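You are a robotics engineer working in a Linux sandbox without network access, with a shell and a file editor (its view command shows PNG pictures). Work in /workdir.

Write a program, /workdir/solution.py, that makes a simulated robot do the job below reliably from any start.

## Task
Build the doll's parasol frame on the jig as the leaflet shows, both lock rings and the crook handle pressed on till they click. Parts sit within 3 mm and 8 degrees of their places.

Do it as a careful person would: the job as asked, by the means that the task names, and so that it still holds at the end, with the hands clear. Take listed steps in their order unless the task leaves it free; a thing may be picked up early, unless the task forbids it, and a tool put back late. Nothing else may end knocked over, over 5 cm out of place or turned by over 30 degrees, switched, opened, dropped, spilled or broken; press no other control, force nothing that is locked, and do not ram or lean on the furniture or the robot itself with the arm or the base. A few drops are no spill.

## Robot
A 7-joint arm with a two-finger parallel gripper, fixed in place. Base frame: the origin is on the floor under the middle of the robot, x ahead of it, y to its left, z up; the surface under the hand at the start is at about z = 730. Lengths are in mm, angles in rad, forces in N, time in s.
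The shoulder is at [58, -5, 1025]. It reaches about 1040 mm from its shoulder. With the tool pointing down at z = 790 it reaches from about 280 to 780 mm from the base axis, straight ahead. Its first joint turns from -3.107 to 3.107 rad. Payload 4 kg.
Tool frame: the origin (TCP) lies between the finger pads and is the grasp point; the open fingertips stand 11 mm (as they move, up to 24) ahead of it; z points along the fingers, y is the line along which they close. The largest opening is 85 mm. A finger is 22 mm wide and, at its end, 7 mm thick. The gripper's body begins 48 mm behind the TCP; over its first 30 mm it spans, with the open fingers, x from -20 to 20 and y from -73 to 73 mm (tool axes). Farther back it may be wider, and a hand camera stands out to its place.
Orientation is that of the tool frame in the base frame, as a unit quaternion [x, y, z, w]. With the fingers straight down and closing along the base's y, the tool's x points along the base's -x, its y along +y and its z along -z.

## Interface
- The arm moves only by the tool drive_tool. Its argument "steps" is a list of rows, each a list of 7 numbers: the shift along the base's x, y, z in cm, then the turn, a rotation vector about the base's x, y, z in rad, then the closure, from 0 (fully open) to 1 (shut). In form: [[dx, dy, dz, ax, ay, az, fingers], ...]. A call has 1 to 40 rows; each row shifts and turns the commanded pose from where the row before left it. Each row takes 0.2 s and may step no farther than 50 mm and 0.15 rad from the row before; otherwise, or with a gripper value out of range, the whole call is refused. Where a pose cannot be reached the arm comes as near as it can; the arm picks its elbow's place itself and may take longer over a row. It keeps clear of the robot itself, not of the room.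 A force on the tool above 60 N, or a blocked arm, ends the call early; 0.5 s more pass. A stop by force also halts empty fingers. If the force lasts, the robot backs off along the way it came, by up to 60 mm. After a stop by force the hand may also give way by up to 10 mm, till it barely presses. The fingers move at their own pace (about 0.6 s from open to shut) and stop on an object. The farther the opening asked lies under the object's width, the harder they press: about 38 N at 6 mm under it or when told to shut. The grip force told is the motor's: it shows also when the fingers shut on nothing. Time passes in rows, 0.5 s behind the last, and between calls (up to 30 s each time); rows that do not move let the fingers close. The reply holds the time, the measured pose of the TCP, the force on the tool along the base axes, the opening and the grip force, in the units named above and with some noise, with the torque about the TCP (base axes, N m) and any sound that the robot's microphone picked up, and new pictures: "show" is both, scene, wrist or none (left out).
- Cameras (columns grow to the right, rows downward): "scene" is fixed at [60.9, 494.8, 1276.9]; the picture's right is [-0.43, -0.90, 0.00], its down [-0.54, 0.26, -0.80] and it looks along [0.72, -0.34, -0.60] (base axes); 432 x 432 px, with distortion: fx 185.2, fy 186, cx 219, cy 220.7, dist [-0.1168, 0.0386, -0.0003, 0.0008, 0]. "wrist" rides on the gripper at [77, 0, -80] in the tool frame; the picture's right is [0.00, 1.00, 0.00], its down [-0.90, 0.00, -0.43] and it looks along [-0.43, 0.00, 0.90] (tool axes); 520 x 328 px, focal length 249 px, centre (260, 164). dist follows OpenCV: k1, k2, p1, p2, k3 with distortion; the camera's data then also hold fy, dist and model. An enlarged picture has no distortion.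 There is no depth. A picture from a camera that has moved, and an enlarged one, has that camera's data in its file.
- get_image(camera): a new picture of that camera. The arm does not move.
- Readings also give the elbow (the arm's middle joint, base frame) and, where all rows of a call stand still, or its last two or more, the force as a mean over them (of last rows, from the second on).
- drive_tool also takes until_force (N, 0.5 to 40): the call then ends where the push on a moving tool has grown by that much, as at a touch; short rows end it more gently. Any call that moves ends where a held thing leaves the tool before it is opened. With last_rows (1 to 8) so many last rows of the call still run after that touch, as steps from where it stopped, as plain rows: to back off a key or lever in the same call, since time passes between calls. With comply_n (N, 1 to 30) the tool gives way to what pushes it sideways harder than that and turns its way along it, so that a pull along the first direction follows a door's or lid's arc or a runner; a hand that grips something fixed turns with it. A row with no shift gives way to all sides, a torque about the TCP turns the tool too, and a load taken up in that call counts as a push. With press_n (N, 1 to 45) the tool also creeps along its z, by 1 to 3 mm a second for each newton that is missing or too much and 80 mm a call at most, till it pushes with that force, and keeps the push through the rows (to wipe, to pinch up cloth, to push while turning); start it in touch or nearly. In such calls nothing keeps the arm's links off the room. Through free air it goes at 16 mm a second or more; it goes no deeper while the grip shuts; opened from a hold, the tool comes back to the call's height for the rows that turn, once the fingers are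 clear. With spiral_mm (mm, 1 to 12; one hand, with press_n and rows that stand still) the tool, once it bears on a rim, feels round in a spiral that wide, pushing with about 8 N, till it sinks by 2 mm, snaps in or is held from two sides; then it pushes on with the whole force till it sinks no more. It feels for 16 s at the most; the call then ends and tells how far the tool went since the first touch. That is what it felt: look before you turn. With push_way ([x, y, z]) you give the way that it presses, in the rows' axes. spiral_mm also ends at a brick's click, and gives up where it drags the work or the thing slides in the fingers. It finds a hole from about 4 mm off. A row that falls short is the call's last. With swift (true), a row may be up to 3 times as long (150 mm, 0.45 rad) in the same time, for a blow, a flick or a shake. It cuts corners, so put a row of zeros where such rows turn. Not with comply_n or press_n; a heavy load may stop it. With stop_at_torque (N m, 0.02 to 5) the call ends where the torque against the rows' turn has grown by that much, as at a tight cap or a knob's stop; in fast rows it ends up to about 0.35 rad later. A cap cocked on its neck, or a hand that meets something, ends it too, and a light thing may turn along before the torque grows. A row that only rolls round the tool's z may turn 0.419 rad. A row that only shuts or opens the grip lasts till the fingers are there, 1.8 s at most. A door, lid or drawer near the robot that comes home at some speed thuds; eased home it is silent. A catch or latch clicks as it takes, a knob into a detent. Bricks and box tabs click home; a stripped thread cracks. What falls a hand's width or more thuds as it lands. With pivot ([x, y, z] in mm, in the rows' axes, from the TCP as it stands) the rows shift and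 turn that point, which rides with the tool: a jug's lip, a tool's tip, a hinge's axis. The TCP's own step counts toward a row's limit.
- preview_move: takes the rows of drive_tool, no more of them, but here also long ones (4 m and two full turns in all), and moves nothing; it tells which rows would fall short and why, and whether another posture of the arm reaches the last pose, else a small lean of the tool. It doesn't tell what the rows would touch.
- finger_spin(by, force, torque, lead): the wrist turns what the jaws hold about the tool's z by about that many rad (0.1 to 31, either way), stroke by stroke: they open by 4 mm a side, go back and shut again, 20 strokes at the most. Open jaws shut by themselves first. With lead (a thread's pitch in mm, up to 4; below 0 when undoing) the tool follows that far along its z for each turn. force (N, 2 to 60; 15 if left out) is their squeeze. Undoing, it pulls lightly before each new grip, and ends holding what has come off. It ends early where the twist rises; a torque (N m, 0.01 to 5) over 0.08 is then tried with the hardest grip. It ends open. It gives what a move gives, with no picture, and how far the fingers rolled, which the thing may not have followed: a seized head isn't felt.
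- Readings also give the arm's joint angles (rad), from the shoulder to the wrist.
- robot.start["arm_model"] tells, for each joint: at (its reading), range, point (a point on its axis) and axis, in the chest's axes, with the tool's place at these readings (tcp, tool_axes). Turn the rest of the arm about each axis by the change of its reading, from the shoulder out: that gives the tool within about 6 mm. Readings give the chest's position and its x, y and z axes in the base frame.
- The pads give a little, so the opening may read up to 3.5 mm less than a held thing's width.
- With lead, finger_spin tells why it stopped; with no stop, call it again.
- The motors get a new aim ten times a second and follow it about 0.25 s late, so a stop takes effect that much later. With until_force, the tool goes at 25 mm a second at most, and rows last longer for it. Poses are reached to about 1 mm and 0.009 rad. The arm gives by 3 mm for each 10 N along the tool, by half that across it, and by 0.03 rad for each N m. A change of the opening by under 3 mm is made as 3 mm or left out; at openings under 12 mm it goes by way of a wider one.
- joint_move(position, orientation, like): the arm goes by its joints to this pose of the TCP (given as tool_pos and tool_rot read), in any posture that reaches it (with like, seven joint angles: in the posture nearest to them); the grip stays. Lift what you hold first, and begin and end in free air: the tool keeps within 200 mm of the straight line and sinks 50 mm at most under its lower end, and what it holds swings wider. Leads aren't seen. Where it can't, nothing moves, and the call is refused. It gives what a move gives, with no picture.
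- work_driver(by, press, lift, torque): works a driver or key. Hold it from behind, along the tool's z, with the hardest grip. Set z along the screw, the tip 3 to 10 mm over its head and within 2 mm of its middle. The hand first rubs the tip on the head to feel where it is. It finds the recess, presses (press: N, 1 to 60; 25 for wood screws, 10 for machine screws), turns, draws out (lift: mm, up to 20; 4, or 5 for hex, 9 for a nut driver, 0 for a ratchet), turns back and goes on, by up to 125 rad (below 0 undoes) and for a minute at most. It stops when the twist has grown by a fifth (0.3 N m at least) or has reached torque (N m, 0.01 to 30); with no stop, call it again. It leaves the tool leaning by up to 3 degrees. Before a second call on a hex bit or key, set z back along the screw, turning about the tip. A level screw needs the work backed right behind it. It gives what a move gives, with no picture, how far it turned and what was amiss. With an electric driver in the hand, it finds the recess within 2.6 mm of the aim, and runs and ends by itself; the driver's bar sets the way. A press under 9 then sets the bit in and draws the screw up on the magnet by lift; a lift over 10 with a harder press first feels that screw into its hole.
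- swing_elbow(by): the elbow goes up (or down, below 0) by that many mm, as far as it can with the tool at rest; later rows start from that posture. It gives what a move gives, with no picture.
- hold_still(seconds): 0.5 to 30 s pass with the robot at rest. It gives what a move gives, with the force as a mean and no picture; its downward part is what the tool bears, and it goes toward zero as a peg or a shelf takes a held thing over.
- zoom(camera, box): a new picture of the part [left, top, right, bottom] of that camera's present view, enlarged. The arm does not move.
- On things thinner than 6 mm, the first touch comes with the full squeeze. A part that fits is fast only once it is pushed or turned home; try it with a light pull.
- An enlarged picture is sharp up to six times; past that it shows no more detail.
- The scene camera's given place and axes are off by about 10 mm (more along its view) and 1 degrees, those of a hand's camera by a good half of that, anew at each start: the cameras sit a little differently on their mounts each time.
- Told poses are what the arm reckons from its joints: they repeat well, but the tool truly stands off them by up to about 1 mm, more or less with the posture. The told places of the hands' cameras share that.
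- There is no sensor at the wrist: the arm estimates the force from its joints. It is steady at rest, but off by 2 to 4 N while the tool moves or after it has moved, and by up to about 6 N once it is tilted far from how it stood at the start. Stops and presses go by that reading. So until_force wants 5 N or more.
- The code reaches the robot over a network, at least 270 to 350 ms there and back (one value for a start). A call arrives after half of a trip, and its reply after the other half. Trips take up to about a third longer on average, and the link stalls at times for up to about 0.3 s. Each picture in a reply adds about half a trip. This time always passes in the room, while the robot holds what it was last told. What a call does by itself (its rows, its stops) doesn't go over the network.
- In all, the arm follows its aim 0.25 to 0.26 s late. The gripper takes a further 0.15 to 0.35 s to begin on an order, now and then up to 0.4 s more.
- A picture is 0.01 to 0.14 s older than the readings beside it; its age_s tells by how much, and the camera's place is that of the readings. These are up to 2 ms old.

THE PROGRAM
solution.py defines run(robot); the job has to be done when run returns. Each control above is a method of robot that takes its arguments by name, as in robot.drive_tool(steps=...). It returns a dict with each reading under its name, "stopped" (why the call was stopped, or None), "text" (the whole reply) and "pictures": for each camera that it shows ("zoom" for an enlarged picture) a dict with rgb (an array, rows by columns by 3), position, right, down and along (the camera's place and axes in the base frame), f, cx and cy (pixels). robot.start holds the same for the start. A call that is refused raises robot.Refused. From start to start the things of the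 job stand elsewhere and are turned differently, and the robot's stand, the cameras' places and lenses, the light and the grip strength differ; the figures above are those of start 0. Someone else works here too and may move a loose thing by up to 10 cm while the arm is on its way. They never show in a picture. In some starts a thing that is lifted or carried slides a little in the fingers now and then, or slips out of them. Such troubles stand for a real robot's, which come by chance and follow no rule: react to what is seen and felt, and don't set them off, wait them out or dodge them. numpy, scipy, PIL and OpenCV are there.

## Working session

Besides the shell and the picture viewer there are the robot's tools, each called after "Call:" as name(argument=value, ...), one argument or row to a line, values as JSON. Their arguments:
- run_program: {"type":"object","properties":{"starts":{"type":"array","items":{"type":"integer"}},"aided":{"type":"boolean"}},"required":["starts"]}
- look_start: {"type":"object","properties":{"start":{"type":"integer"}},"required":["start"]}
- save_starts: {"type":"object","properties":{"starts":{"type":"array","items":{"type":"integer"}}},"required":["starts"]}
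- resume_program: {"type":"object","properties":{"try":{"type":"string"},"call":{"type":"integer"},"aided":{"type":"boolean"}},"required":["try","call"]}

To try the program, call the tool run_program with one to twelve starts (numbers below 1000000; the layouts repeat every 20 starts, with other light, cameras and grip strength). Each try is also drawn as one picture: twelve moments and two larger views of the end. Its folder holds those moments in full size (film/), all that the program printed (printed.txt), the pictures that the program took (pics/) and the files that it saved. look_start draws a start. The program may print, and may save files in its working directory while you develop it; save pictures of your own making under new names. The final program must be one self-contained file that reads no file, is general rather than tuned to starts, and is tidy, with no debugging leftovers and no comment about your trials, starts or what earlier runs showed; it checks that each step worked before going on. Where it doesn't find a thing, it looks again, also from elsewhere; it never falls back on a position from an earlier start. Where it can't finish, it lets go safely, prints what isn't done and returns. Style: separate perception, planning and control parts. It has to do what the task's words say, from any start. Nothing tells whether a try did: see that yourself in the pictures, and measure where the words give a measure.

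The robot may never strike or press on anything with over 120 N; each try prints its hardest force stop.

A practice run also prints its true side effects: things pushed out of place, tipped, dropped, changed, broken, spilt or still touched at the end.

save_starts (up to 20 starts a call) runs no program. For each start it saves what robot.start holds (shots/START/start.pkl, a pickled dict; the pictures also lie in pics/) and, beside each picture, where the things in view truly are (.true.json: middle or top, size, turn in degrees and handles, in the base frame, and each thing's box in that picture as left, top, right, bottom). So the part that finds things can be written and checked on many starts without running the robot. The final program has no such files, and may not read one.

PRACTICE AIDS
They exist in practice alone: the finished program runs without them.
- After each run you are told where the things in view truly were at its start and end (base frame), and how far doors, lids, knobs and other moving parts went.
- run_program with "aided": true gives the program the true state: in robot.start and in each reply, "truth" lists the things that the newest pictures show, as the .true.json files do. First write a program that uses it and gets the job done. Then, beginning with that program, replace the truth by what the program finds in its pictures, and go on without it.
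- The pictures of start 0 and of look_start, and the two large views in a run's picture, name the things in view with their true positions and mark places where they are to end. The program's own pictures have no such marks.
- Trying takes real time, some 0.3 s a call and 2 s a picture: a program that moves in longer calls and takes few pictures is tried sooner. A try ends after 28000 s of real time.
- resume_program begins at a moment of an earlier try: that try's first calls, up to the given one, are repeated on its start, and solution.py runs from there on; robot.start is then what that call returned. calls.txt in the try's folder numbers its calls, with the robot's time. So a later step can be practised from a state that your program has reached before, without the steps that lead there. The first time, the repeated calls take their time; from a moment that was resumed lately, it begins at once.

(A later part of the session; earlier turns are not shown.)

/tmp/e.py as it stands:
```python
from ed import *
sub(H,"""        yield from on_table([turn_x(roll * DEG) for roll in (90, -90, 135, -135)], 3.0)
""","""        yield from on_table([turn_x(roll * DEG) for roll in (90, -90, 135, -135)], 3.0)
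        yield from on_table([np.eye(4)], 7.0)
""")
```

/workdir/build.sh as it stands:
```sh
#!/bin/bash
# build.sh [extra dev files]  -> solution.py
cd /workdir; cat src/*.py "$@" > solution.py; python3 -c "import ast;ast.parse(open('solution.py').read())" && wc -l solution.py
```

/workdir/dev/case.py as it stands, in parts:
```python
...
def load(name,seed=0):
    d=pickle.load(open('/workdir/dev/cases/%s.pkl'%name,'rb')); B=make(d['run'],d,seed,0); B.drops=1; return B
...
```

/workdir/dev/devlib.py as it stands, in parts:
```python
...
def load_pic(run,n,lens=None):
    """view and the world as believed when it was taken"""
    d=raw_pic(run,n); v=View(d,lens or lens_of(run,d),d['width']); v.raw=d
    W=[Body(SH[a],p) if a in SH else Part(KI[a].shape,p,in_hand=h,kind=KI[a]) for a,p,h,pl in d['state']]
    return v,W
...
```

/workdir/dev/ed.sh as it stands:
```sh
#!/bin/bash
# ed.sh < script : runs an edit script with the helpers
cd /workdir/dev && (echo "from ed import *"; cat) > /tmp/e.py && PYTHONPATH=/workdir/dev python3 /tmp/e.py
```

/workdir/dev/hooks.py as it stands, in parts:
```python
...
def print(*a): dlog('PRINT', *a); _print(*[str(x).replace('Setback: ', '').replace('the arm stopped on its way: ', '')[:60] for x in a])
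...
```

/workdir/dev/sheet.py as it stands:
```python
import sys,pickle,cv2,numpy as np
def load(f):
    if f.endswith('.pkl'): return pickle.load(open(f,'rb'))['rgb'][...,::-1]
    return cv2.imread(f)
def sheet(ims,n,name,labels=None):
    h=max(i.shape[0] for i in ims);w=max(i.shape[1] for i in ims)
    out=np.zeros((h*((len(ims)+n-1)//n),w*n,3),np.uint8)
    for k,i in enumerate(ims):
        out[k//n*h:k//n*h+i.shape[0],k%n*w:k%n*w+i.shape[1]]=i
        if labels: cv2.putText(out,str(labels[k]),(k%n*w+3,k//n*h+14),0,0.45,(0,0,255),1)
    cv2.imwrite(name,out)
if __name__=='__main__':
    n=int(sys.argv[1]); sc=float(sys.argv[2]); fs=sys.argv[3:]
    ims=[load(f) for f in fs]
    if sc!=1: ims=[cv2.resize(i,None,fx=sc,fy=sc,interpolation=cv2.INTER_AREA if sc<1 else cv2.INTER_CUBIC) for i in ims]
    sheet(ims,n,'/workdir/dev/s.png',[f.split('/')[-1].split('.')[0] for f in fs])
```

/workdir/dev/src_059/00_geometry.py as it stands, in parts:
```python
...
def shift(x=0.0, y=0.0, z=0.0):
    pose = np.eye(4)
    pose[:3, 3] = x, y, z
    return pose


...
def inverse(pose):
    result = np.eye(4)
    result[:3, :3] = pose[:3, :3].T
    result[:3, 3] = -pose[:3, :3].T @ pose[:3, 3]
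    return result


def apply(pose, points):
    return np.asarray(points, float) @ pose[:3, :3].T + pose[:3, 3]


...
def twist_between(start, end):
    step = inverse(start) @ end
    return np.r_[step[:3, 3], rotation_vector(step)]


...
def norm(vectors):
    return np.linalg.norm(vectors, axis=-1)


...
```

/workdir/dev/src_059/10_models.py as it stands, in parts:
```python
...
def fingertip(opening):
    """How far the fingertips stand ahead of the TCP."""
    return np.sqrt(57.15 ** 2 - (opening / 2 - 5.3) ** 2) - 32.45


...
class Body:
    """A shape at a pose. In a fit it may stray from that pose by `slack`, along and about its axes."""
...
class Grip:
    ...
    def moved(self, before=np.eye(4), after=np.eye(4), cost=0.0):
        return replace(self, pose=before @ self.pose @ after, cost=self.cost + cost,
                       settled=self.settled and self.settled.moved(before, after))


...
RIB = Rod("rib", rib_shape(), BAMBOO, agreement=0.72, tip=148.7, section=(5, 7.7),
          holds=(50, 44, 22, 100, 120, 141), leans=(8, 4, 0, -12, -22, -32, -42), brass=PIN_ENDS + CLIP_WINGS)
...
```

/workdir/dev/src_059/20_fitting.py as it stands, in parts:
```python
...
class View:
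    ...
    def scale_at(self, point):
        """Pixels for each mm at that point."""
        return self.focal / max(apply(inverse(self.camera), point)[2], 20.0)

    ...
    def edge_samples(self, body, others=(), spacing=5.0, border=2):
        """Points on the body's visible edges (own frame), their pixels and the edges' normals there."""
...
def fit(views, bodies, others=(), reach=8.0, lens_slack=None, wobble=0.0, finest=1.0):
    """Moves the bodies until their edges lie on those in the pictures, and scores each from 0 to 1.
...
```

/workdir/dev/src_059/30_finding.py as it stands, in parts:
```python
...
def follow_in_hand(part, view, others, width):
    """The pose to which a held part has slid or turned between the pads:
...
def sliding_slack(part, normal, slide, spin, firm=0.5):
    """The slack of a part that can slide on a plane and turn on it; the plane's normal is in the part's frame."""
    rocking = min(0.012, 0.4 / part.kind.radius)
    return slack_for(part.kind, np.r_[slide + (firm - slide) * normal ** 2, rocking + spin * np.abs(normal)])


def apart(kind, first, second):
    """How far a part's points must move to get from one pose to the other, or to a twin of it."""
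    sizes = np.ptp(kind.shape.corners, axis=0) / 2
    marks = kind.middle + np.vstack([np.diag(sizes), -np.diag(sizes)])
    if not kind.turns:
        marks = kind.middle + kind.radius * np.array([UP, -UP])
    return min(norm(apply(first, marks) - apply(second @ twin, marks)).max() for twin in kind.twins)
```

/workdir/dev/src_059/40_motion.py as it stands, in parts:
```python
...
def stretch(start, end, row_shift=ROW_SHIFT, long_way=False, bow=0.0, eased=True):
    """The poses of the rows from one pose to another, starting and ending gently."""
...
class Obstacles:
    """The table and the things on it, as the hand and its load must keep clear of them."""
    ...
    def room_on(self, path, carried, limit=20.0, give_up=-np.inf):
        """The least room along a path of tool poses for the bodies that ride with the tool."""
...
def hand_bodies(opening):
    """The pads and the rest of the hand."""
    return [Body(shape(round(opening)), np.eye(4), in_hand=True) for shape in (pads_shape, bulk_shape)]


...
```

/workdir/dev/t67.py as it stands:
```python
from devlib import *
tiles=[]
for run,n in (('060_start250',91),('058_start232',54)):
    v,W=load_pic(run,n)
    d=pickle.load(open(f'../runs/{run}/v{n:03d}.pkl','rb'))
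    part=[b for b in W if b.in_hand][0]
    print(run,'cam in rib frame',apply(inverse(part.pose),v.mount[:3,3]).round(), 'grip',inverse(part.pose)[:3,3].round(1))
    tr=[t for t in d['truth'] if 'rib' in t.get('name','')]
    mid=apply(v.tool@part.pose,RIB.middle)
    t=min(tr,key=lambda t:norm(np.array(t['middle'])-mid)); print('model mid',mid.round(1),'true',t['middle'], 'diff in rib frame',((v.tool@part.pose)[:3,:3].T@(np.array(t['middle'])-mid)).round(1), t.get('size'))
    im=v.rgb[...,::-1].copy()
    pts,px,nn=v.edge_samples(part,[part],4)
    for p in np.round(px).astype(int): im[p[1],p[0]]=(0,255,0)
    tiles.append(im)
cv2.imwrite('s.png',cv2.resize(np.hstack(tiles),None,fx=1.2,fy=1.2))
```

View /workdir/dev/s.png

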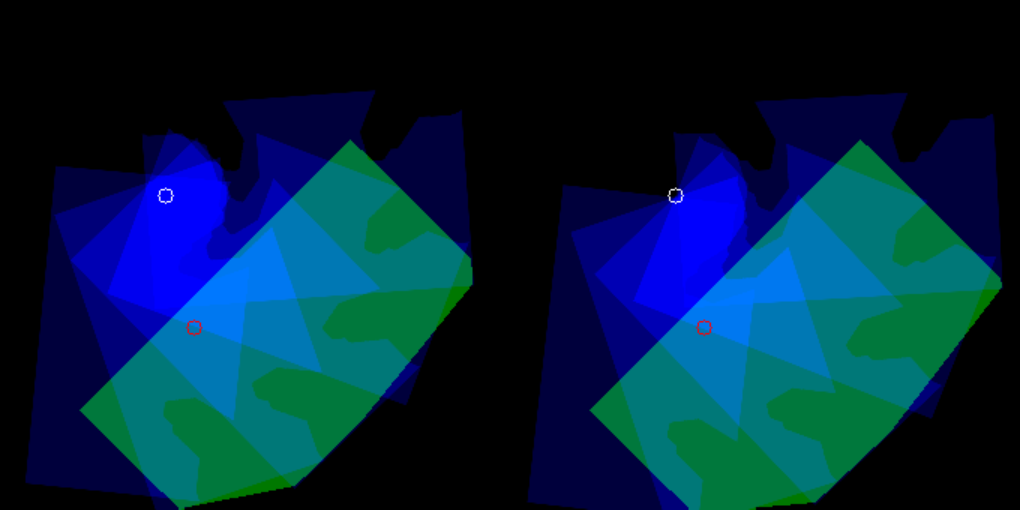

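```bash
cd /workdir/dev && python3 - <<'E'
import pickle
d=pickle.load(open('../runs/060_start250/v091.pkl','rb')); print(d['truth'][0])
E
sed -i "s/tr=\[t for t in d\['truth'\] if 'rib' in t.get('name','')\]/tr=[dict(middle=[v_ for k_,v_ in t.items() if k_.startswith('middle')][0]) for t in d['truth'] if 'bamboo' in str(t) and any(k_.startswith('middle') for k_ in t)]/" t67.py; python3 t67.py
```

```text
{'name': 'short black notch', 'centre': [552.0, 170.0, 776.0], 'size': [50.0, 51.0, 24.0], 'yaw': -30.0, 'tilt': 0, 'foot_top_z': [764.0, 788.0]}
060_start250 cam in rib frame [172.   0. 122.] grip [131.    0.   19.1]Traceback (most recent call last):
  File "/workdir/dev/t67.py", line 10, in <module>
    t=min(tr,key=lambda t:norm(np.array(t['middle'])-mid)); print('model mid',mid.round(1),'true',t['middle'], 'diff in rib frame',((v.tool@part.pose)[:3,:3].T@(np.array(t['middle'])-mid)).round(1), t.get('size'))
ValueError: min() iterable argument is empty
```

```bash
cd /workdir/dev && cat > t67.py <<'E'
from devlib import *
tiles=[]
for run,n in (('060_start250',91),('058_start232',54)):
    v,W=load_pic(run,n)
    d=pickle.load(open(f'../runs/{run}/v{n:03d}.pkl','rb'))
    part=[b for b in W if b.in_hand][0]
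    print(run,'cam in rib frame',apply(inverse(part.pose),v.mount[:3,3]).round(), 'grip',inverse(part.pose)[:3,3].round(1))
    tr=[t for t in d['truth'] if 'bamboo' in t['name']]
    mid=apply(v.tool@part.pose,RIB.middle)
    t=min(tr,key=lambda t:norm(np.array(t['centre'])-mid)); print('model mid',mid.round(1),RIB.middle,'true',t)
    im=v.rgb[...,::-1].copy()
    pts,px,nn=v.edge_samples(part,[part],4)
    for p in np.round(px).astype(int): im[p[1],p[0]]=(0,255,0)
    tiles.append(im[:,130:390])
cv2.imwrite('s.png',cv2.resize(np.hstack(tiles),None,fx=2,fy=2))
E
python3 t67.py
```

```text
060_start250 cam in rib frame [172.   0. 122.] grip [131.    0.   19.1]
model mid [476.7 128.3 800.4] [72.35  0.    4.12] true {'name': 'long bamboo rib', 'centre': [476.0, 127.0, 800.0], 'size': [152.0, 12.0, 16.0], 'yaw': -150.0, 'tilt': 0, 'foot_top_z': [792.0, 809.0]}
058_start232 cam in rib frame [172.  -0. 122.] grip [131.    0.   19.1]
model mid [426.2 532.8 801. ] [72.35  0.    4.12] true {'name': 'long bamboo rib', 'centre': [426.0, 532.0, 800.0], 'size': [152.0, 12.0, 16.0], 'yaw': 15.0, 'tilt': 1, 'foot_top_z': [792.0, 809.0]}
```

View /workdir/dev/s.png

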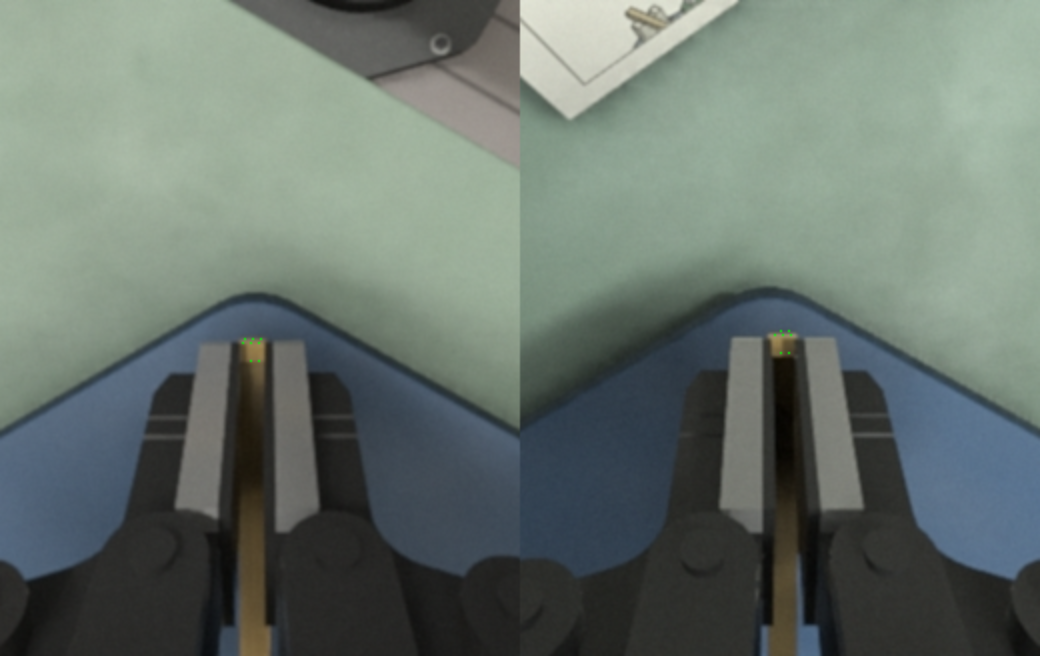

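```bash
cd /workdir/dev && grep -n -B3 -A3 "evidence" ../src/20_fitting.py ../src/00_geometry.py ../src/10_models.py | cut -c1-150 | head -50; cat > t68.py <<'E'
from devlib import *
import re,collections,glob
from multiprocessing import Pool
def one(a):
    run,n=a
    v,W=load_pic(run,n)
    d=pickle.load(open(f'../runs/{run}/v{n:03d}.pkl','rb'))
    part=[b for b in W if b.in_hand][0]; others=[b for b in W if not b.in_hand]
    firm=Body(part.shape,inverse(d['grip'][0]),(.5,.3,.5,.01,.01,.01),in_hand=True)
    fit([v],[firm],others,0.8*v.scale_at(v.tool[:3,3]))
    return part.kind.name,round(d['grip'][0][0,3]/10)*10,firm.evidence,firm.score,run,n
jobs=[]
for run in ['060_start250','058_start232','060_start251','060_start253','059_start242','058_start224']:
    last=None
    for l in open(f'../runs/{run}/log.txt'):
        m=re.match(r'  pic(\d+)',l)
        if m: last=int(m[1])
        if re.match(r'fit\d+ sight',l): jobs.append((run,last))
R=Pool(6).map(one,jobs); G=collections.defaultdict(list)
for k,x,e,s,run,n in R: G[k,x if k in('rib','stretcher') else 0].append((e,s))
for k in sorted(G): a=np.array(G[k]); print(k,len(a),'evidence %.1f..%.1f score %.2f..%.2f'%(a[:,0].min(),a[:,0].max(),a[:,1].min(),a[:,1].max()))
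E
python3 t68.py
```

```text
../src/20_fitting.py-236-                owners.append(np.full(len(points), b))
../src/20_fitting.py-237-        if not rates:
../src/20_fitting.py-238-            for body in bodies:
../src/20_fitting.py:239:                body.score = body.evidence = 0.0
../src/20_fitting.py-240-            break
../src/20_fitting.py-241-        rates, places, strengths, shares, owners = map(np.concatenate, (rates, places, strengths, shares, owners))
../src/20_fitting.py-242-        step, so_far = np.zeros(free.sum()), total[free] / slack[free]
--
../src/20_fitting.py-256-        for b, body in enumerate(bodies):
../src/20_fitting.py-257-            mine = owners == b
../src/20_fitting.py-258-            body.score = float(likeness[mine].max(1).sum() / (mine.sum() + 5))
../src/20_fitting.py:259:            body.evidence = (body.score - CHANCE_SCORE) * np.sqrt(mine.sum())
../src/20_fitting.py-260-
../src/20_fitting.py-261-
../src/20_fitting.py-262-def best_fit(views, body, poses, others, reach):
../src/20_fitting.py:263:    """Fits the body from each of the poses, and leaves it at the one with the most evidence."""
../src/20_fitting.py-264-    others = [other for other in others if other is not body]
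../src/20_fitting.py-265-    trials = [Body(body.shape, pose, body.slack, body.in_hand) for pose in poses]
../src/20_fitting.py-266-    for trial in trials:
../src/20_fitting.py-267-        fit(views, [trial], others, reach)
../src/20_fitting.py:268:    best = max(trials, key=lambda trial: trial.evidence)
../src/20_fitting.py:269:    body.pose, body.score, body.evidence = best.pose, best.score, best.evidence
../src/20_fitting.py-270-    return trials
--
../src/10_models.py-173-    slack: tuple = (0,) * 6
../src/10_models.py-174-    in_hand: bool = False
../src/10_models.py-175-    score: float = 0.0
../src/10_models.py:176:    evidence: float = 0.0
../src/10_models.py-177-
../src/10_models.py-178-
../src/10_models.py-179-@dataclass(eq=False)
('collar', 0) 5 evidence 6.0..8.7 score 0.61..0.77
('crook handle', 0) 6 evidence 2.7..3.6 score 0.58..0.66
('lock ring', 0) 17 evidence -2.6..15.7 score 0.15..0.85
('notch', 0) 9 evidence -0.8..15.9 score 0.22..0.81
('rib', 30) 1 evidence 7.7..7.7 score 0.82..0.82
('rib', 40) 4 evidence 7.7..8.5 score 0.84..0.88
('rib', 50) 22 evidence 6.4..8.9 score 0.75..0.91
('rib', 90) 12 evidence 4.4..5.7 score 0.78..0.89
('rib', 130) 4 evidence 0.1..0.4 score 0.30..0.43
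('rib', 140) 3 evidence 2.8..3.1 score 0.63..0.72
('runner', 0) 6 evidence 9.2..12.7 score 0.63..0.75
('sleeve', 0) 6 evidence 5.1..6.9 score 0.64..0.74
('stretcher', 40) 28 evidence 2.4..4.5 score 0.61..0.87
('stretcher', 50) 2 evidence 2.9..2.9 score 0.70..0.70
('tip cup', 0) 6 evidence -2.5..11.3 score 0.15..0.82
```

```bash
cd /workdir && grep -n "^CHANCE_SCORE" src/*.py; dev/ed.sh <<'E'
sub(F,"""    return moved.pose if moved.score > firm.score + doubt else part.pose
""","""    return moved.pose if moved.score > firm.score + doubt and moved.evidence > 1.8 else part.pose
""")
sub(F,"""    its known pose, unless another one shows clearly better.\"\"\"""","""    its known pose, unless enough of it is to be seen, and another one shows clearly better.\"\"\"""")
E
cd dev && cat > t69.py <<'E'
from devlib import *
for run,n in (('060_start250',91),('058_start232',54),('060_start250',35)):
    v,W=load_pic(run,n)
    d=pickle.load(open(f'../runs/{run}/v{n:03d}.pkl','rb'))
    part=[b for b in W if b.in_hand][0]; others=[b for b in W if not b.in_hand]
    part.pose=inverse(d['grip'][0]); p=follow_in_hand(part,v,others,d['grip'][1]); print(run,n,twist_between(part.pose,p).round(2))
E
python3 t69.py; cd ..; ./build.sh dev/hooks.py dev/drop3.py; cp -r src dev/src_061
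```

```text
src/20_fitting.py:12:CHANCE_SCORE = 0.25
060_start250 91 [ 2.8   0.15  7.02 -0.   -0.03  0.  ]
058_start232 54 [0. 0. 0. 0. 0. 0.]
060_start250 35 [-4.52  0.48 -3.12  0.02  0.18 -0.  ]
3035 solution.py
```

```bash
cd /workdir/dev && cat > t70.py <<'E'
import devlib
from devlib import *
import re,glob,os
from multiprocessing import Pool
def one(a):
    run,n=a
    try: v,W=load_pic(run,n)
    except Exception as e: return None
    d=pickle.load(open(f'../runs/{run}/v{n:03d}.pkl','rb'))
    part=[b for b in W if b.in_hand][0]; others=[b for b in W if not b.in_hand]
    part.pose=inverse(d['grip'][0]); old=part.pose
    seen={}
    import sys
    def tr(frame,event,arg):
        if frame.f_code.co_name!='follow_in_hand': return None
        def local(frame,event,arg):
            if event=='return': seen.update(frame.f_locals)
            return local
        return local
    sys.settrace(tr); p=follow_in_hand(part,v,others,d['grip'][1]); sys.settrace(None)
    f,m=seen['firm'],seen['moved']
    if not m.score>f.score+seen['doubt']: return None
    N=lambda b:(b.evidence/(b.score-.25))**2
    tru=[t for t in d['truth'] or [] if part.kind.name.split()[0] in t['name'] and 'centre' in t]
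    errs=[min([norm(np.array(t['centre'])-apply(v.tool@q,part.kind.middle)) for t in tru],default=-1) for q in (old,m.pose)]
    return '%s %d %s x%d firm %.2f/%.1f N%d moved %.2f/%.1f N%d apart %.1f err %.1f->%.1f'%(run,n,part.kind.name,d['grip'][0][0,3],f.score,f.evidence,N(f),m.score,m.evidence,N(m),apart(part.kind,m.pose,old),*errs)
jobs=[]
for p in sorted(glob.glob('../runs/03[2-9]_*/log.txt')+glob.glob('../runs/04[0-4]_*/log.txt')+glob.glob('../runs/05[89]_*/log.txt')+glob.glob('../runs/060_*/log.txt')):
    run=p.split('/')[-2]; last=None; big=False
    for l in open(p):
        m=re.match(r'  pic(\d+)',l)
        if m: last=int(m[1]); big=False
        m=re.match(r'  best follow_in_hand (rib|stretcher) \S+ d \[(.*?)\]',l)
        if m: big=np.abs(np.array(m[2].split(),float)).max()>2
        if re.match(r'fit\d+ sight',l) and big: jobs.append((run,last))
print(len(jobs))
for r in Pool(6).map(one,jobs):
    if r: print(r)
E
timeout 550 python3 t70.py
```

```text
189
058_start232 54 rib x130 firm 0.40/0.3 N5 moved 0.65/1.6 N17 apart 10.4 err 1.3->7.9
060_start250 91 rib x130 firm 0.37/0.3 N5 moved 0.66/1.9 N22 apart 11.6 err 1.5->9.6
```

```bash
cd /workdir && grep -n "edge_samples" src/*.py | cut -c1-160; dev/ed.sh <<'E'
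sub(F,"""    return moved.pose if moved.score > firm.score + doubt and moved.evidence > 1.8 else part.pose
""","""    return moved.pose if moved.score > firm.score + doubt else part.pose
""")
sub(F,"""    its known pose, unless enough of it is to be seen, and another one shows clearly better.\"\"\"""","""    its known pose, unless another one shows clearly better.\"\"\"""")
sub(F,"""    loose, pads = sliding_slack(part, across, 4, 0.15) + spin, shift(z=fingertip(width) - 4)
""","""    if len(view.edge_samples(part, [part], 4)[0]) < 15:  # The hand hides nearly all of it.
        return part.pose
    loose, pads = sliding_slack(part, across, 4, 0.15) + spin, shift(z=fingertip(width) - 4)
""")
E
cd dev; cat > t71.py <<'E'
from devlib import *
import re,collections
from multiprocessing import Pool
def one(a):
    run,n=a
    v,W=load_pic(run,n); d=pickle.load(open(f'../runs/{run}/v{n:03d}.pkl','rb'))
    part=[b for b in W if b.in_hand][0]; part.pose=inverse(d['grip'][0])
    return part.kind.name,round(d['grip'][0][0,3]/10)*10,len(v.edge_samples(part,[part],4)[0])
jobs=[]
for run in ['060_start250','058_start232','060_start251','060_start253','059_start242','058_start224']:
    for l in open(f'../runs/{run}/log.txt'):
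        m=re.match(r'  pic(\d+)',l)
        if m: last=int(m[1])
        if re.match(r'fit\d+ sight',l): jobs.append((run,last))
G=collections.defaultdict(list)
for k,x,n in Pool(6).map(one,jobs): G[k,x if k in('rib','stretcher') else 0].append(n)
print({k:(min(v),max(v)) for k,v in sorted(G.items())})
E
python3 t71.py; python3 t69.py
```

```text
src/20_fitting.py:159:    def edge_samples(self, body, others=(), spacing=5.0, border=2):
src/20_fitting.py:222:                points, pixels, normals = view.edge_samples(body, [*others, *bodies], 4.0 + width)
{('collar', 0): (347, 362), ('crook handle', 0): (84, 88), ('lock ring', 0): (799, 868), ('notch', 0): (836, 1097), ('rib', 30): (228, 228), ('rib', 40): (205, 218), ('rib', 50): (182, 236), ('rib', 90): (87, 105), ('rib', 130): (6, 8), ('rib', 140): (53, 82), ('runner', 0): (722, 790), ('sleeve', 0): (204, 244), ('stretcher', 40): (50, 60), ('stretcher', 50): (50, 51), ('tip cup', 0): (497, 815)}
060_start250 91 [0. 0. 0. 0. 0. 0.]
058_start232 54 [0. 0. 0. 0. 0. 0.]
060_start250 35 [-4.52  0.48 -3.12  0.02  0.18 -0.  ]
```

```bash
cd /workdir && ./build.sh dev/hooks.py dev/drop3.py; rm -rf dev/src_061; cp -r src dev/src_061
```

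```text
3037 solution.py
```

Call:
run_program(
  starts=[252,254,255,256,257,258],
  aided=true,
)

```text
start 252: the program ran to its end; ended at 1340 s after 520 calls; force stops 0; side effects: none; picture: runs/061_start252/film.png
truly, at the start (base frame, mm): short black notch middle [532.0, 121.0, 742.0], turned -63.0 degrees; yellow stop sleeve middle [532.0, 350.0, 753.0], turned -43.0 degrees; tall green runner middle [606.0, 193.0, 752.0], turned -112.0 degrees; gold tip cup middle [588.0, 333.0, 748.0], turned 99.0 degrees; red collar middle [580.0, 402.0, 751.0], turned -43.0 degrees; long bamboo rib middle [75.0, 807.0, 760.0], turned 46.0 degrees; red stretcher middle [-21.0, 707.0, 755.0], turned 46.0 degrees; long bamboo rib middle [100.0, 783.0, 760.0], turned 46.0 degrees; red stretcher middle [3.0, 684.0, 755.0], turned 46.0 degrees; long bamboo rib middle [124.0, 760.0, 760.0], turned 46.0 degrees; red stretcher middle [28.0, 660.0, 755.0], turned 46.0 degrees; long bamboo rib middle [149.0, 736.0, 760.0], turned 46.0 degrees; red stretcher middle [52.0, 636.0, 755.0], turned 46.0 degrees; long bamboo rib middle [173.0, 713.0, 760.0], turned 46.0 degrees; red stretcher middle [77.0, 613.0, 755.0], turned 46.0 degrees; long bamboo rib middle [198.0, 689.0, 760.0], turned 46.0 degrees
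truly, at the end (base frame, mm): tall green runner middle [341.0, 511.0, 832.0], turned -46.0 degrees; gold tip cup middle [341.0, 511.0, 896.0], turned 150.0 degrees; red collar middle [341.0, 511.0, 908.0], turned -30.0 degrees; long bamboo rib middle [317.0, 424.0, 778.0], turned -105.0 degrees; red stretcher middle [328.0, 462.0, 801.0], turned -105.0 degrees; long bamboo rib middle [255.0, 487.0, 778.0], turned -165.0 degrees; red stretcher middle [292.0, 498.0, 801.0], turned -165.0 degrees; long bamboo rib middle [278.0, 573.0, 778.0], turned 135.0 degrees; red stretcher middle [305.0, 546.0, 801.0], turned 135.0 degrees; long bamboo rib middle [363.0, 596.0, 778.0], turned 75.0 degrees; red stretcher middle [353.0, 560.0, 801.0], turned 75.0 degrees; long bamboo rib middle [426.0, 533.0, 778.0], turned 15.0 degrees; red stretcher middle [390.0, 524.0, 801.0], turned 14.0 degrees; long bamboo rib middle [404.0, 449.0, 778.0], turned -45.0 degrees; red stretcher middle [377.0, 475.0, 801.0], turned -45.0 degrees; white lock ring middle [341.0, 511.0, 783.0], turned -30.0 degrees
forced: the held thing left the tool
forced: the held thing left the tool
forced: the held thing left the tool
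forced: the held thing left the tool
forced: the held thing left the tool
forced: the held thing left the tool
The frame is built.

start 254: the program ran to its end; ended at 1167 s after 477 calls; force stops 0; side effects: none; picture: runs/061_start254/film.png
truly, at the start (base frame, mm): short black notch middle [461.0, -241.0, 742.0], turned 30.0 degrees; yellow stop sleeve middle [532.0, -73.0, 753.0], turned -90.0 degrees; tall green runner middle [596.0, -242.0, 752.0], turned 163.0 degrees; gold tip cup middle [367.0, -176.0, 748.0], turned -142.0 degrees; red collar middle [602.0, -73.0, 751.0], turned -90.0 degrees; long bamboo rib middle [559.0, 596.0, 760.0], turned 9.0 degrees; red stretcher middle [423.0, 573.0, 755.0], turned 9.0 degrees; long bamboo rib middle [565.0, 562.0, 760.0], turned 9.0 degrees; red stretcher middle [428.0, 540.0, 755.0], turned 9.0 degrees; long bamboo rib middle [571.0, 529.0, 760.0], turned 9.0 degrees; red stretcher middle [434.0, 506.0, 755.0], turned 9.0 degrees; long bamboo rib middle [576.0, 495.0, 760.0], turned 9.0 degrees; red stretcher middle [439.0, 473.0, 755.0], turned 9.0 degrees; long bamboo rib middle [582.0, 462.0, 760.0], turned 9.0 degrees; red stretcher middle [445.0, 439.0, 755.0], turned 9.0 degrees; long bamboo rib middle [587.0, 428.0, 760.0], turned 9.0 degrees
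truly, at the end (base frame, mm): short black notch middle [502.0, 170.0, 776.0], turned 31.0 degrees; tall green runner middle [502.0, 170.0, 832.0], turned -150.0 degrees; gold tip cup middle [502.0, 170.0, 896.0], turned -172.0 degrees; red collar middle [502.0, 170.0, 908.0], turned -45.0 degrees; long bamboo rib middle [425.0, 125.0, 778.0], turned -150.0 degrees; red stretcher middle [458.0, 146.0, 801.0], turned -149.0 degrees; long bamboo rib middle [425.0, 214.0, 778.0], turned 150.0 degrees; red stretcher middle [458.0, 195.0, 801.0], turned 151.0 degrees; long bamboo rib middle [502.0, 258.0, 778.0], turned 90.0 degrees; red stretcher middle [502.0, 221.0, 801.0], turned 91.0 degrees; long bamboo rib middle [578.0, 215.0, 778.0], turned 30.0 degrees; red stretcher middle [546.0, 196.0, 801.0], turned 30.0 degrees; long bamboo rib middle [579.0, 126.0, 778.0], turned -31.0 degrees; red stretcher middle [546.0, 145.0, 801.0], turned -30.0 degrees; long bamboo rib middle [502.0, 81.0, 778.0], turned -90.0 degrees; white lock ring middle [502.0, 170.0, 783.0], turned -90.0 degrees
forced: the held thing left the tool
forced: the held thing left the tool
forced: the held thing left the tool
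forced: the held thing left the tool
The frame is built.

start 255: the program ran to its end; ended at 1309 s after 508 calls; force stops 0; side effects: none; picture: runs/061_start255/film.png
truly, at the start (base frame, mm): short black notch middle [435.0, 190.0, 754.0], turned -45.0 degrees; yellow stop sleeve middle [534.0, 289.0, 753.0], turned -45.0 degrees; tall green runner middle [726.0, 250.0, 752.0], turned 38.0 degrees; gold tip cup middle [573.0, 72.0, 736.0], turned 130.0 degrees; long bamboo rib middle [90.0, 775.0, 760.0], turned 40.0 degrees; red stretcher middle [-17.0, 686.0, 755.0], turned 40.0 degrees; long bamboo rib middle [112.0, 749.0, 760.0], turned 40.0 degrees; red stretcher middle [5.0, 660.0, 755.0], turned 40.0 degrees; long bamboo rib middle [134.0, 723.0, 760.0], turned 40.0 degrees; red stretcher middle [27.0, 634.0, 755.0], turned 40.0 degrees; long bamboo rib middle [155.0, 696.0, 760.0], turned 40.0 degrees; red stretcher middle [48.0, 608.0, 755.0], turned 40.0 degrees; long bamboo rib middle [177.0, 670.0, 760.0], turned 40.0 degrees; red stretcher middle [70.0, 582.0, 755.0], turned 40.0 degrees; long bamboo rib middle [199.0, 644.0, 760.0], turned 40.0 degrees; red stretcher middle [92.0, 556.0, 755.0], turned 40.0 degrees
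truly, at the end (base frame, mm): short black notch middle [341.0, 440.0, 776.0], turned -45.0 degrees; tall green runner middle [341.0, 440.0, 832.0], turned 15.0 degrees; gold tip cup middle [341.0, 440.0, 896.0], turned 168.0 degrees; red collar middle [341.0, 440.0, 908.0], turned 10.0 degrees; long bamboo rib middle [318.0, 355.0, 778.0], turned -105.0 degrees; red stretcher middle [327.0, 391.0, 801.0], turned -105.0 degrees; long bamboo rib middle [256.0, 417.0, 778.0], turned -165.0 degrees; red stretcher middle [292.0, 427.0, 801.0], turned -165.0 degrees; long bamboo rib middle [278.0, 503.0, 778.0], turned 135.0 degrees; red stretcher middle [305.0, 475.0, 801.0], turned 135.0 degrees; long bamboo rib middle [363.0, 525.0, 778.0], turned 75.0 degrees; red stretcher middle [353.0, 489.0, 801.0], turned 75.0 degrees; long bamboo rib middle [428.0, 463.0, 778.0], turned 15.0 degrees; red stretcher middle [390.0, 453.0, 801.0], turned 15.0 degrees; long bamboo rib middle [405.0, 377.0, 778.0], turned -45.0 degrees; white lock ring middle [341.0, 440.0, 783.0], turned -15.0 degrees
forced: the held thing left the tool
stopped in row 6: the held thing left the tool; the commande
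forced: the held thing left the tool
The frame is built.

start 256: the program ran to its end; ended at 1467 s after 538 calls; force stops 0; side effects: none; picture: runs/061_start256/film.png
truly, at the start (base frame, mm): short black notch middle [435.0, 261.0, 754.0], turned -45.0 degrees; yellow stop sleeve middle [534.0, 360.0, 753.0], turned -45.0 degrees; tall green runner middle [639.0, 255.0, 758.0], turned -136.0 degrees; gold tip cup middle [390.0, 196.0, 736.0], turned 145.0 degrees; red collar middle [583.0, 409.0, 751.0], turned -45.0 degrees; long bamboo rib middle [99.0, 825.0, 760.0], turned 35.0 degrees; red stretcher middle [-14.0, 745.0, 755.0], turned 35.0 degrees; long bamboo rib middle [119.0, 797.0, 760.0], turned 35.0 degrees; red stretcher middle [5.0, 717.0, 755.0], turned 35.0 degrees; long bamboo rib middle [138.0, 769.0, 760.0], turned 35.0 degrees; red stretcher middle [25.0, 689.0, 755.0], turned 35.0 degrees; long bamboo rib middle [158.0, 741.0, 760.0], turned 35.0 degrees; red stretcher middle [44.0, 662.0, 755.0], turned 35.0 degrees; long bamboo rib middle [177.0, 713.0, 760.0], turned 35.0 degrees; red stretcher middle [63.0, 634.0, 755.0], turned 35.0 degrees; long bamboo rib middle [197.0, 685.0, 760.0], turned 35.0 degrees
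truly, at the end (base frame, mm): short black notch middle [341.0, 511.0, 776.0], turned -45.0 degrees; tall green runner middle [341.0, 510.0, 832.0], turned -105.0 degrees; gold tip cup middle [340.0, 511.0, 896.0], turned -119.0 degrees; red collar middle [341.0, 511.0, 908.0], turned 1.0 degrees; long bamboo rib middle [254.0, 487.0, 778.0], turned -165.0 degrees; red stretcher middle [328.0, 461.0, 801.0], turned -105.0 degrees; long bamboo rib middle [278.0, 573.0, 778.0], turned 135.0 degrees; red stretcher middle [292.0, 497.0, 801.0], turned -165.0 degrees; long bamboo rib middle [364.0, 596.0, 778.0], turned 75.0 degrees; red stretcher middle [305.0, 546.0, 801.0], turned 135.0 degrees; long bamboo rib middle [318.0, 426.0, 778.0], turned -106.0 degrees; red stretcher middle [354.0, 559.0, 801.0], turned 75.0 degrees; long bamboo rib middle [427.0, 533.0, 778.0], turned 15.0 degrees; red stretcher middle [390.0, 523.0, 801.0], turned 15.0 degrees; white lock ring middle [341.0, 511.0, 783.0], turned -30.0 degrees; white lock ring middle [341.0, 510.0, 829.0], turned -30.0 degrees
forced: the held thing left the tool
forced: the held thing left the tool
forced: the held thing left the tool
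forced: the held thing left the tool
The frame is built.

start 257: the program ran to its end; ended at 1278 s after 508 calls; force stops 0; side effects: none; picture: runs/061_start257/film.png
truly, at the start (base frame, mm): short black notch middle [609.0, 128.0, 742.0], turned -138.0 degrees; yellow stop sleeve middle [534.0, 289.0, 753.0], turned -45.0 degrees; tall green runner middle [494.0, 57.0, 759.0], turned 112.0 degrees; gold tip cup middle [593.0, 271.0, 748.0], turned 122.0 degrees; red collar middle [583.0, 339.0, 751.0], turned -45.0 degrees; long bamboo rib middle [108.0, 733.0, 760.0], turned 35.0 degrees; long bamboo rib middle [128.0, 705.0, 760.0], turned 35.0 degrees; long bamboo rib middle [148.0, 677.0, 760.0], turned 35.0 degrees; long bamboo rib middle [167.0, 649.0, 760.0], turned 35.0 degrees; long bamboo rib middle [187.0, 622.0, 760.0], turned 35.0 degrees; white lock ring middle [484.0, 240.0, 752.0], turned -45.0 degrees; white lock ring middle [544.0, 180.0, 752.0], turned -45.0 degrees; crook handle middle [648.0, 274.0, 774.0], turned -45.0 degrees; hub board middle [539.0, 235.0, 743.0], turned -45.0 degrees; blue frame jig middle [341.0, 440.0, 830.0], turned -45.0 degrees
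truly, at the end (base frame, mm): tall green runner middle [341.0, 440.0, 832.0], turned 135.0 degrees; gold tip cup middle [341.0, 440.0, 896.0], turned 173.0 degrees; red collar middle [341.0, 440.0, 908.0], turned -14.0 degrees; long bamboo rib middle [318.0, 355.0, 778.0], turned -105.0 degrees; red stretcher middle [328.0, 392.0, 801.0], turned -105.0 degrees; long bamboo rib middle [256.0, 418.0, 778.0], turned -165.0 degrees; red stretcher middle [292.0, 427.0, 801.0], turned -165.0 degrees; long bamboo rib middle [278.0, 503.0, 778.0], turned 135.0 degrees; red stretcher middle [306.0, 476.0, 801.0], turned 135.0 degrees; long bamboo rib middle [364.0, 527.0, 778.0], turned 75.0 degrees; red stretcher middle [354.0, 489.0, 801.0], turned 75.0 degrees; long bamboo rib middle [426.0, 462.0, 778.0], turned 15.0 degrees; red stretcher middle [390.0, 453.0, 801.0], turned 15.0 degrees; long bamboo rib middle [404.0, 377.0, 778.0], turned -45.0 degrees; white lock ring middle [341.0, 440.0, 783.0], turned -15.0 degrees; white lock ring middle [341.0, 440.0, 829.0], turned 155.0 degrees
forced: the held thing left the tool
forced: the held thing left the tool
forced: the held thing left the tool
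forced: the held thing left the tool
The frame is built.

start 258: the program ran to its end; ended at 986 s after 418 calls; force stops 0; side effects: none; picture: runs/061_start258/film.png
truly, at the start (base frame, mm): short black notch middle [492.0, -73.0, 754.0], turned -90.0 degrees; yellow stop sleeve middle [632.0, -73.0, 753.0], turned -90.0 degrees; tall green runner middle [429.0, -160.0, 758.0], turned 47.0 degrees; gold tip cup middle [529.0, -276.0, 736.0], turned -96.0 degrees; long bamboo rib middle [615.0, 585.0, 760.0], turned 2.0 degrees; red stretcher middle [476.0, 580.0, 755.0], turned 2.0 degrees; long bamboo rib middle [616.0, 551.0, 760.0], turned 2.0 degrees; red stretcher middle [478.0, 546.0, 755.0], turned 2.0 degrees; long bamboo rib middle [618.0, 517.0, 760.0], turned 2.0 degrees; red stretcher middle [479.0, 512.0, 755.0], turned 2.0 degrees; long bamboo rib middle [619.0, 483.0, 760.0], turned 2.0 degrees; red stretcher middle [480.0, 478.0, 755.0], turned 2.0 degrees; long bamboo rib middle [620.0, 449.0, 760.0], turned 2.0 degrees; red stretcher middle [481.0, 444.0, 755.0], turned 2.0 degrees; long bamboo rib middle [621.0, 415.0, 760.0], turned 2.0 degrees; red stretcher middle [483.0, 410.0, 755.0], turned 2.0 degrees
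truly, at the end (base frame, mm): tall green runner middle [606.0, 183.0, 832.0], turned -30.0 degrees; gold tip cup middle [606.0, 183.0, 896.0], turned -35.0 degrees; red collar middle [606.0, 183.0, 908.0], turned -76.0 degrees; long bamboo rib middle [530.0, 139.0, 778.0], turned -150.0 degrees; red stretcher middle [562.0, 158.0, 801.0], turned -150.0 degrees; long bamboo rib middle [529.0, 228.0, 778.0], turned 150.0 degrees; red stretcher middle [563.0, 208.0, 801.0], turned 150.0 degrees; long bamboo rib middle [606.0, 271.0, 778.0], turned 90.0 degrees; red stretcher middle [606.0, 233.0, 801.0], turned 90.0 degrees; long bamboo rib middle [683.0, 228.0, 778.0], turned 30.0 degrees; red stretcher middle [650.0, 208.0, 801.0], turned 31.0 degrees; long bamboo rib middle [683.0, 139.0, 778.0], turned -30.0 degrees; red stretcher middle [650.0, 158.0, 801.0], turned -30.0 degrees; long bamboo rib middle [606.0, 94.0, 778.0], turned -90.0 degrees; red stretcher middle [606.0, 132.0, 801.0], turned -90.0 degrees; white lock ring middle [606.0, 183.0, 783.0], turned -90.0 degrees
stopped in row 6: the held thing left the tool; the commande
forced: the held thing left the tool
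The frame is built.
```

```bash
cd /workdir; grep -n "track_jig jig\|PRINT" runs/061_start258/log.txt | cut -c1-150; python3 - <<'E'
import pickle,glob
last=None
for p in sorted(glob.glob('runs/061_start258/v*.pkl')):
    d=pickle.load(open(p,'rb'))
    for t in d['truth'] or []:
        if 'jig' in t['name']:
            c=(t['centre'],t['yaw'])
            if c!=last: print(p[-8:],d['call'],c); last=c
E
```

```text
110:fit17 track_jig jig 0.77 d [-12.71   3.92   0.     0.     0.    -0.06]
111:fit18 track_jig jig 0.78 d [0. 0. 0. 0. 0. 0.]
162:PRINT Setback: the arm stopped on its way: stopped in row 6: the held thing left the tool; the commanded pose is now the measured one
171:fit25 track_jig jig 0.80 d [-0.07 -0.05  0.    0.    0.    0.02]
172:fit26 track_jig jig 0.80 d [0. 0. 0. 0. 0. 0.]
356:fit59 track_jig jig 0.76 d [-0.03 -0.06  0.    0.    0.    0.  ]
357:fit60 track_jig jig 0.77 d [0. 0. 0. 0. 0. 0.]
401:PRINT FORCED DROP sleeve at [605. 166. 966.]
403:PRINT Setback: the arm stopped on its way: forced: the held thing left the tool
412:fit71 track_jig jig 0.75 d [-0.02  0.1   0.    0.    0.    0.06]
413:fit72 track_jig jig 0.75 d [0. 0. 0. 0. 0. 0.]
598:fit95 track_jig jig 0.76 d [-0.19  0.18  0.    0.    0.    0.01]
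599:fit96 track_jig jig 0.76 d [0. 0. 0. 0. 0. 0.]
728:PRINT The frame is built.
v005.pkl 10 ([602.0, 170.0, 830.0], -90.0)
v026.pkl 62 ([606.0, 183.0, 830.0], -90.0)
```

```bash
cd /workdir && sed -n 78,112p runs/061_start258/log.txt | grep -v "joints" | cut -c1-170; python3 - <<'E'
import pickle,glob
for p in sorted(glob.glob('runs/061_start258/v*.pkl'))[17:27]:
    d=pickle.load(open(p,'rb'))
    print(p[-8:],d['call'],[(t['name'][-6:],t['centre']) for t in d['truth'] or [] if 'jig' in t['name'] or 'notch' in t['name']])
E
```

```text
fit13 sight notch 0.78 d [-0.23 -0.   -0.33 -0.06  0.13 -0.3 ] jig 0.75 d [ 0.52 -0.09 -0.49  0.    0.    0.  ]
    in hand off grip [-0.23 -0.   -0.33 -0.06  0.13 -0.3 ]
  #54 139.1s drive_tool2 up0  pos [594.5 173.3 961.9] F [-0.7 -0.8 -0.6] w 50.8  
  #55 147.9s drive_tool40 up-5 {'until_force': 8.0} pos [594.7 174.1 791.9] F [-1.7 -0.7  0.5] w 50.8  
  #56 149.5s drive_tool4 up-1 {'until_force': 8.0} pos [594.6 174.  788.7] F [-2.9 -1.1  4.1] w 50.8  
<< lower ended 0.5 False
>> release at [601. 171. 764.] up [0. 0. 1.] tool z [ 0.6  -0.34 -0.72]
  #57 150.7s drive_tool2 up2  pos [594.6 173.9 788.7] F [-1.9 -1.   0.5] w 50.8  
  #58 152.2s drive_tool1 up0  pos [594.7 174.  788.8] F [-1.1 -1.7  0.2] w 62.8  
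  #59 154.0s drive_tool5 up38  pos [595.  173.6 826.9] F [-1.5 -1.5  0.7] w 62.8  
  pic25 #60 zoom 3.7 view-aim [ 0.71 -0.32  0.65] q [0.77 0.78 0.15 1.86 1.31 0.62 0.8 ]
fit14 check_place notch worth 1.06 edge 0.84 d [-0.32 -0.29  0.49 -0.03  0.07  0.26]
<< advance cpu 3.5
>> advance ========== 1 rib
>> take rib at [620. 416. 760.] up [0. 0. 1.] w 5.0 at [52.  0. 17.] z [-0.07 -0.   -1.  ] cost 0.0 waycost 0.9
  #61 160.8s drive_tool24 up0  pos [600.6 413.9 810.7] F [-0.1 -1.4  1.3] w 17.6  
  pic26 #62 zoom 1.5 view-aim [ 0.43  0.05 -0.3 ] q [ 0.63  1.2  -0.03  0.57 -0.01  1.44 -0.6 ]
fit15 take rib True d [-0.26 -0.19 -0.38 -0.65  0.1   0.07] | 1.08 1.09 1.00 0.94 0.92
  #63 163.0s drive_tool2 up-0  pos [600.3 414.8 811. ] F [-1.4 -1.8  1. ] w 17.6  
  #64 165.7s drive_tool9 up-5 {'until_force': 8.0} pos [599.9 414.2 773.2] F [-0.7 -0.9  0.3] w 17.6  
  #65 167.1s drive_tool1 up0  pos [599.9 414.2 773.4] F [-0.6 -1.   0.2] w 4.8  
  #66 169.1s drive_tool6 up38  pos [599.3 414.  811.8] F [-0.7 -1.4  1.8] w 4.8  
  #67 178.0s drive_tool26 up49  pos [601.5 101.6 814.6] F [ 0.2 -1.7  1.1] w 4.8  
  pic27 #68 zoom 1.0 view-aim [-0.28 -1.05  0.93] q [ 0.27  0.8   0.22  1.46 -0.3   0.91 -1.49]
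  best follow_in_hand rib 0.74 d [ 0.2  -0.03 -0.15 -0.05 -0.09  0.07] | 0.74 0.74 0.68 0.74 0.72
fit16 sight rib 0.75 d [ 0.12  0.02  0.01 -0.06 -0.    0.04] jig 0.17 d [ 0.78 -0.63 -0.18  0.    0.    0.  ]
    in hand off grip [ 0.12  0.02  0.01 -0.06 -0.    0.04]
>> track_jig 
  #69 185.7s drive_tool26 up197  pos [ 586.7  145.4 1001.6] F [ 0.4 -1.6  1.3] w 4.8  
  pic28 #70 zoom 1.6 view-aim [-0.02  0.19 -0.06] q [ 0.45  0.55  0.41  1.31 -0.33  1.26 -2.11]
  #71 189.9s drive_tool14 up0  pos [ 628.   156.  1001.5] F [-0.3 -1.3  0.1] w 4.8  
  pic29 #72 zoom 1.6 view-aim [0.83 0.27 0.2 ] q [ 0.24  0.81  0.06  0.78 -0.14  1.65 -0.72]
fit17 track_jig jig 0.77 d [-12.71   3.92   0.     0.     0.    -0.06]
fit18 track_jig jig 0.78 d [0. 0. 0. 0. 0. 0.]
  #73 196.2s drive_tool20 up0  pos [605.6 115.4 813.7] F [ 0.1 -0.8  1.1] w 4.8  
v018.pkl 37 [(' notch', [492.0, -73.0, 754.0]), ('me jig', [602.0, 170.0, 830.0])]
v019.pkl 39 [(' notch', [492.0, -73.0, 754.0]), ('me jig', [602.0, 170.0, 830.0])]
v020.pkl 41 [(' notch', [492.0, -73.0, 754.0])]
v021.pkl 43 [(' notch', [492.0, -73.0, 754.0])]
v022.pkl 45 [(' notch', [492.0, -73.0, 754.0])]
v023.pkl 47 [(' notch', [492.0, -73.0, 754.0]), ('me jig', [602.0, 170.0, 830.0])]
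v024.pkl 53 [(' notch', [603.0, 171.0, 950.0]), ('me jig', [602.0, 170.0, 830.0])]
v025.pkl 60 [(' notch', [602.0, 170.0, 776.0]), ('me jig', [602.0, 170.0, 830.0])]
v026.pkl 62 [(' notch', [606.0, 183.0, 776.0]), ('me jig', [606.0, 183.0, 830.0])]
v027.pkl 68 [(' notch', [606.0, 183.0, 776.0]), ('me jig', [606.0, 183.0, 830.0])]
```

```bash
cd /workdir/dev && cat > moved.py <<'E'
import pickle,glob,sys
import numpy as np
for pat in sys.argv[1:]:
  for run in sorted(glob.glob(f'/workdir/runs/{pat}_start*')):
    last={}; out=[]
    for p in sorted(glob.glob(run+'/v*.pkl')):
        d=pickle.load(open(p,'rb'))
        for t in d['truth'] or []:
            if any(k in t['name'] for k in ('jig','board','rack')) and 'centre' in t:
                c=np.r_[t['centre'][:2],t.get('yaw',0)*2]; n=t['name']
                if n in last:
                    dd=c-last[n][0]; dd[2]=(dd[2]+60)%120-60
                    if np.abs(dd).max()>=2: out.append('%s calls %d-%d by %s'%(n[-5:],last[n][1],d['call'],(dd*[1,1,.5]).tolist()))
                last[n]=(c,d['call'])
    if out: print(run.split('/')[-1],'; '.join(out))
E
python3 moved.py 038 039 042 058 059 060 061; cat > t72.py <<'E'
from devlib import *
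v0,W=load_pic('061_start258',25); v1,_=load_pic('061_start258',26)
O=Obstacles([b for b in W if not b.in_hand]); path=stretch(v0.tool,v1.tool,5,eased=False)
for w in (62.8,50,40,30,17.6): print(w,[round(float(O.room_on([p],hand_bodies(w),15)),1) for p in path[:12]])
E
python3 t72.py; sed -n '/^def hand_bodies/,/^$/p;/^def pads_shape/,/^$/p' ../src/*.py; sed -n '/^def plain_ways/,/^class RoutePlanner/p' ../src/40_motion.py
```

```text
061_start258 e jig calls 60-62 by [4.0, 13.0, 0.0]
62.8 [15.0, 15.0, 14.9, 12.6, 10.7, 8.6, 7.9, 11.2, 15.0, 15.0, 15.0, 15.0]
50 [14.1, 12.0, 9.5, 6.1, 4.2, 3.3, 6.2, 8.7, 15.0, 15.0, 15.0, 15.0]
40 [10.2, 7.7, 4.5, 1.7, -0.3, 0.9, 4.6, 7.1, 11.4, 15.0, 15.0, 15.0]
30 [6.3, 2.7, -0.5, -2.1, -3.7, 0.6, 3.5, 6.8, 11.4, 15.0, 15.0, 15.0]
17.6 [0.3, -3.2, -2.6, -2.6, -3.8, -0.1, 3.2, 6.8, 11.4, 15.0, 15.0, 15.0]
def pads_shape(opening):
    pads, tip, half = Shape(), fingertip(opening), opening / 2
    for side in (1, -1):
        pads.box((-11, 11), (side * half, side * (half + 6.6)), (tip - 37.5, tip))
        pads.box((-8, 8), (side * (half + 6), side * (half + 13.5)), (tip - 40, tip - 6), False)
    return pads

def hand_bodies(opening):
    """The pads and the rest of the hand."""
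    return [Body(shape(round(opening)), np.eye(4), in_hand=True) for shape in (pads_shape, bulk_shape)]

def plain_ways(start, goal):
    """The poses to pass between the start and the goal on ways that go up, across and down, from low to high."""
    lowest = max(start[2, 3], goal[2, 3])
    heights = [lowest] + [height for height in CRUISING if height > lowest + 15]
    return [(start, goal)] + [(lifted(start, height, upright), lifted(goal, height, upright))
                              for upright, height in itertools.product((False, True), heights)]


def low_ways(start, goal):
    """Ways on which a load can't fall far: they come at the goal from aside if need be, and only there go up."""
    direct = [way for way in plain_ways(start, goal) if way[1][2, 3] < LOW_CARRY]
    sides = [shift(*(length * heading(angle))) for length in (60, 120) for angle in np.arange(0, 360, 45) * DEG]
    sides.sort(key=lambda side: norm((side @ goal - start)[:2, 3]))
    if direct:
        return direct + [(above, side @ over) for above, over in direct[1:3] for side in sides]
    return [(lifted(start, height, False), raised(side @ goal, height - goal[2, 3]), raised(side @ goal, 10))
            for height in CRUISING[:2] if height > start[2, 3] - 15 for side in sides]


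def scattered_ways(start, goal):
    """Ways by poses that are scattered round those of the plain ways."""
    random = np.random.default_rng(0)

    def beside(pose, height, scatter):
        aside = shift(*random.normal(0, scatter, 2)) @ pose @ turn_z(random.normal(0, scatter / 200))
        return lifted(aside, height, random.random() < 0.5)

    heights = sorted({round(over[2, 3]) for _, over in plain_ways(start, goal)[1:]})
    return [(beside(start, height, scatter), beside(goal, height, 70))
            for scatter in (0, 0, 0, 60, 60) for height in heights]


def is_direct(sweep):
    """Whether the tool keeps as near to the straight line as a move by the joints must."""
    places = sweep[:, :3, 3]
    line = np.linspace(places[0], places[-1], 30)
    return norm(places[:, None] - line).min(1).max() < 185 and places[:, 2].min() > line[:, 2].min() - 45


class RoutePlanner:
```

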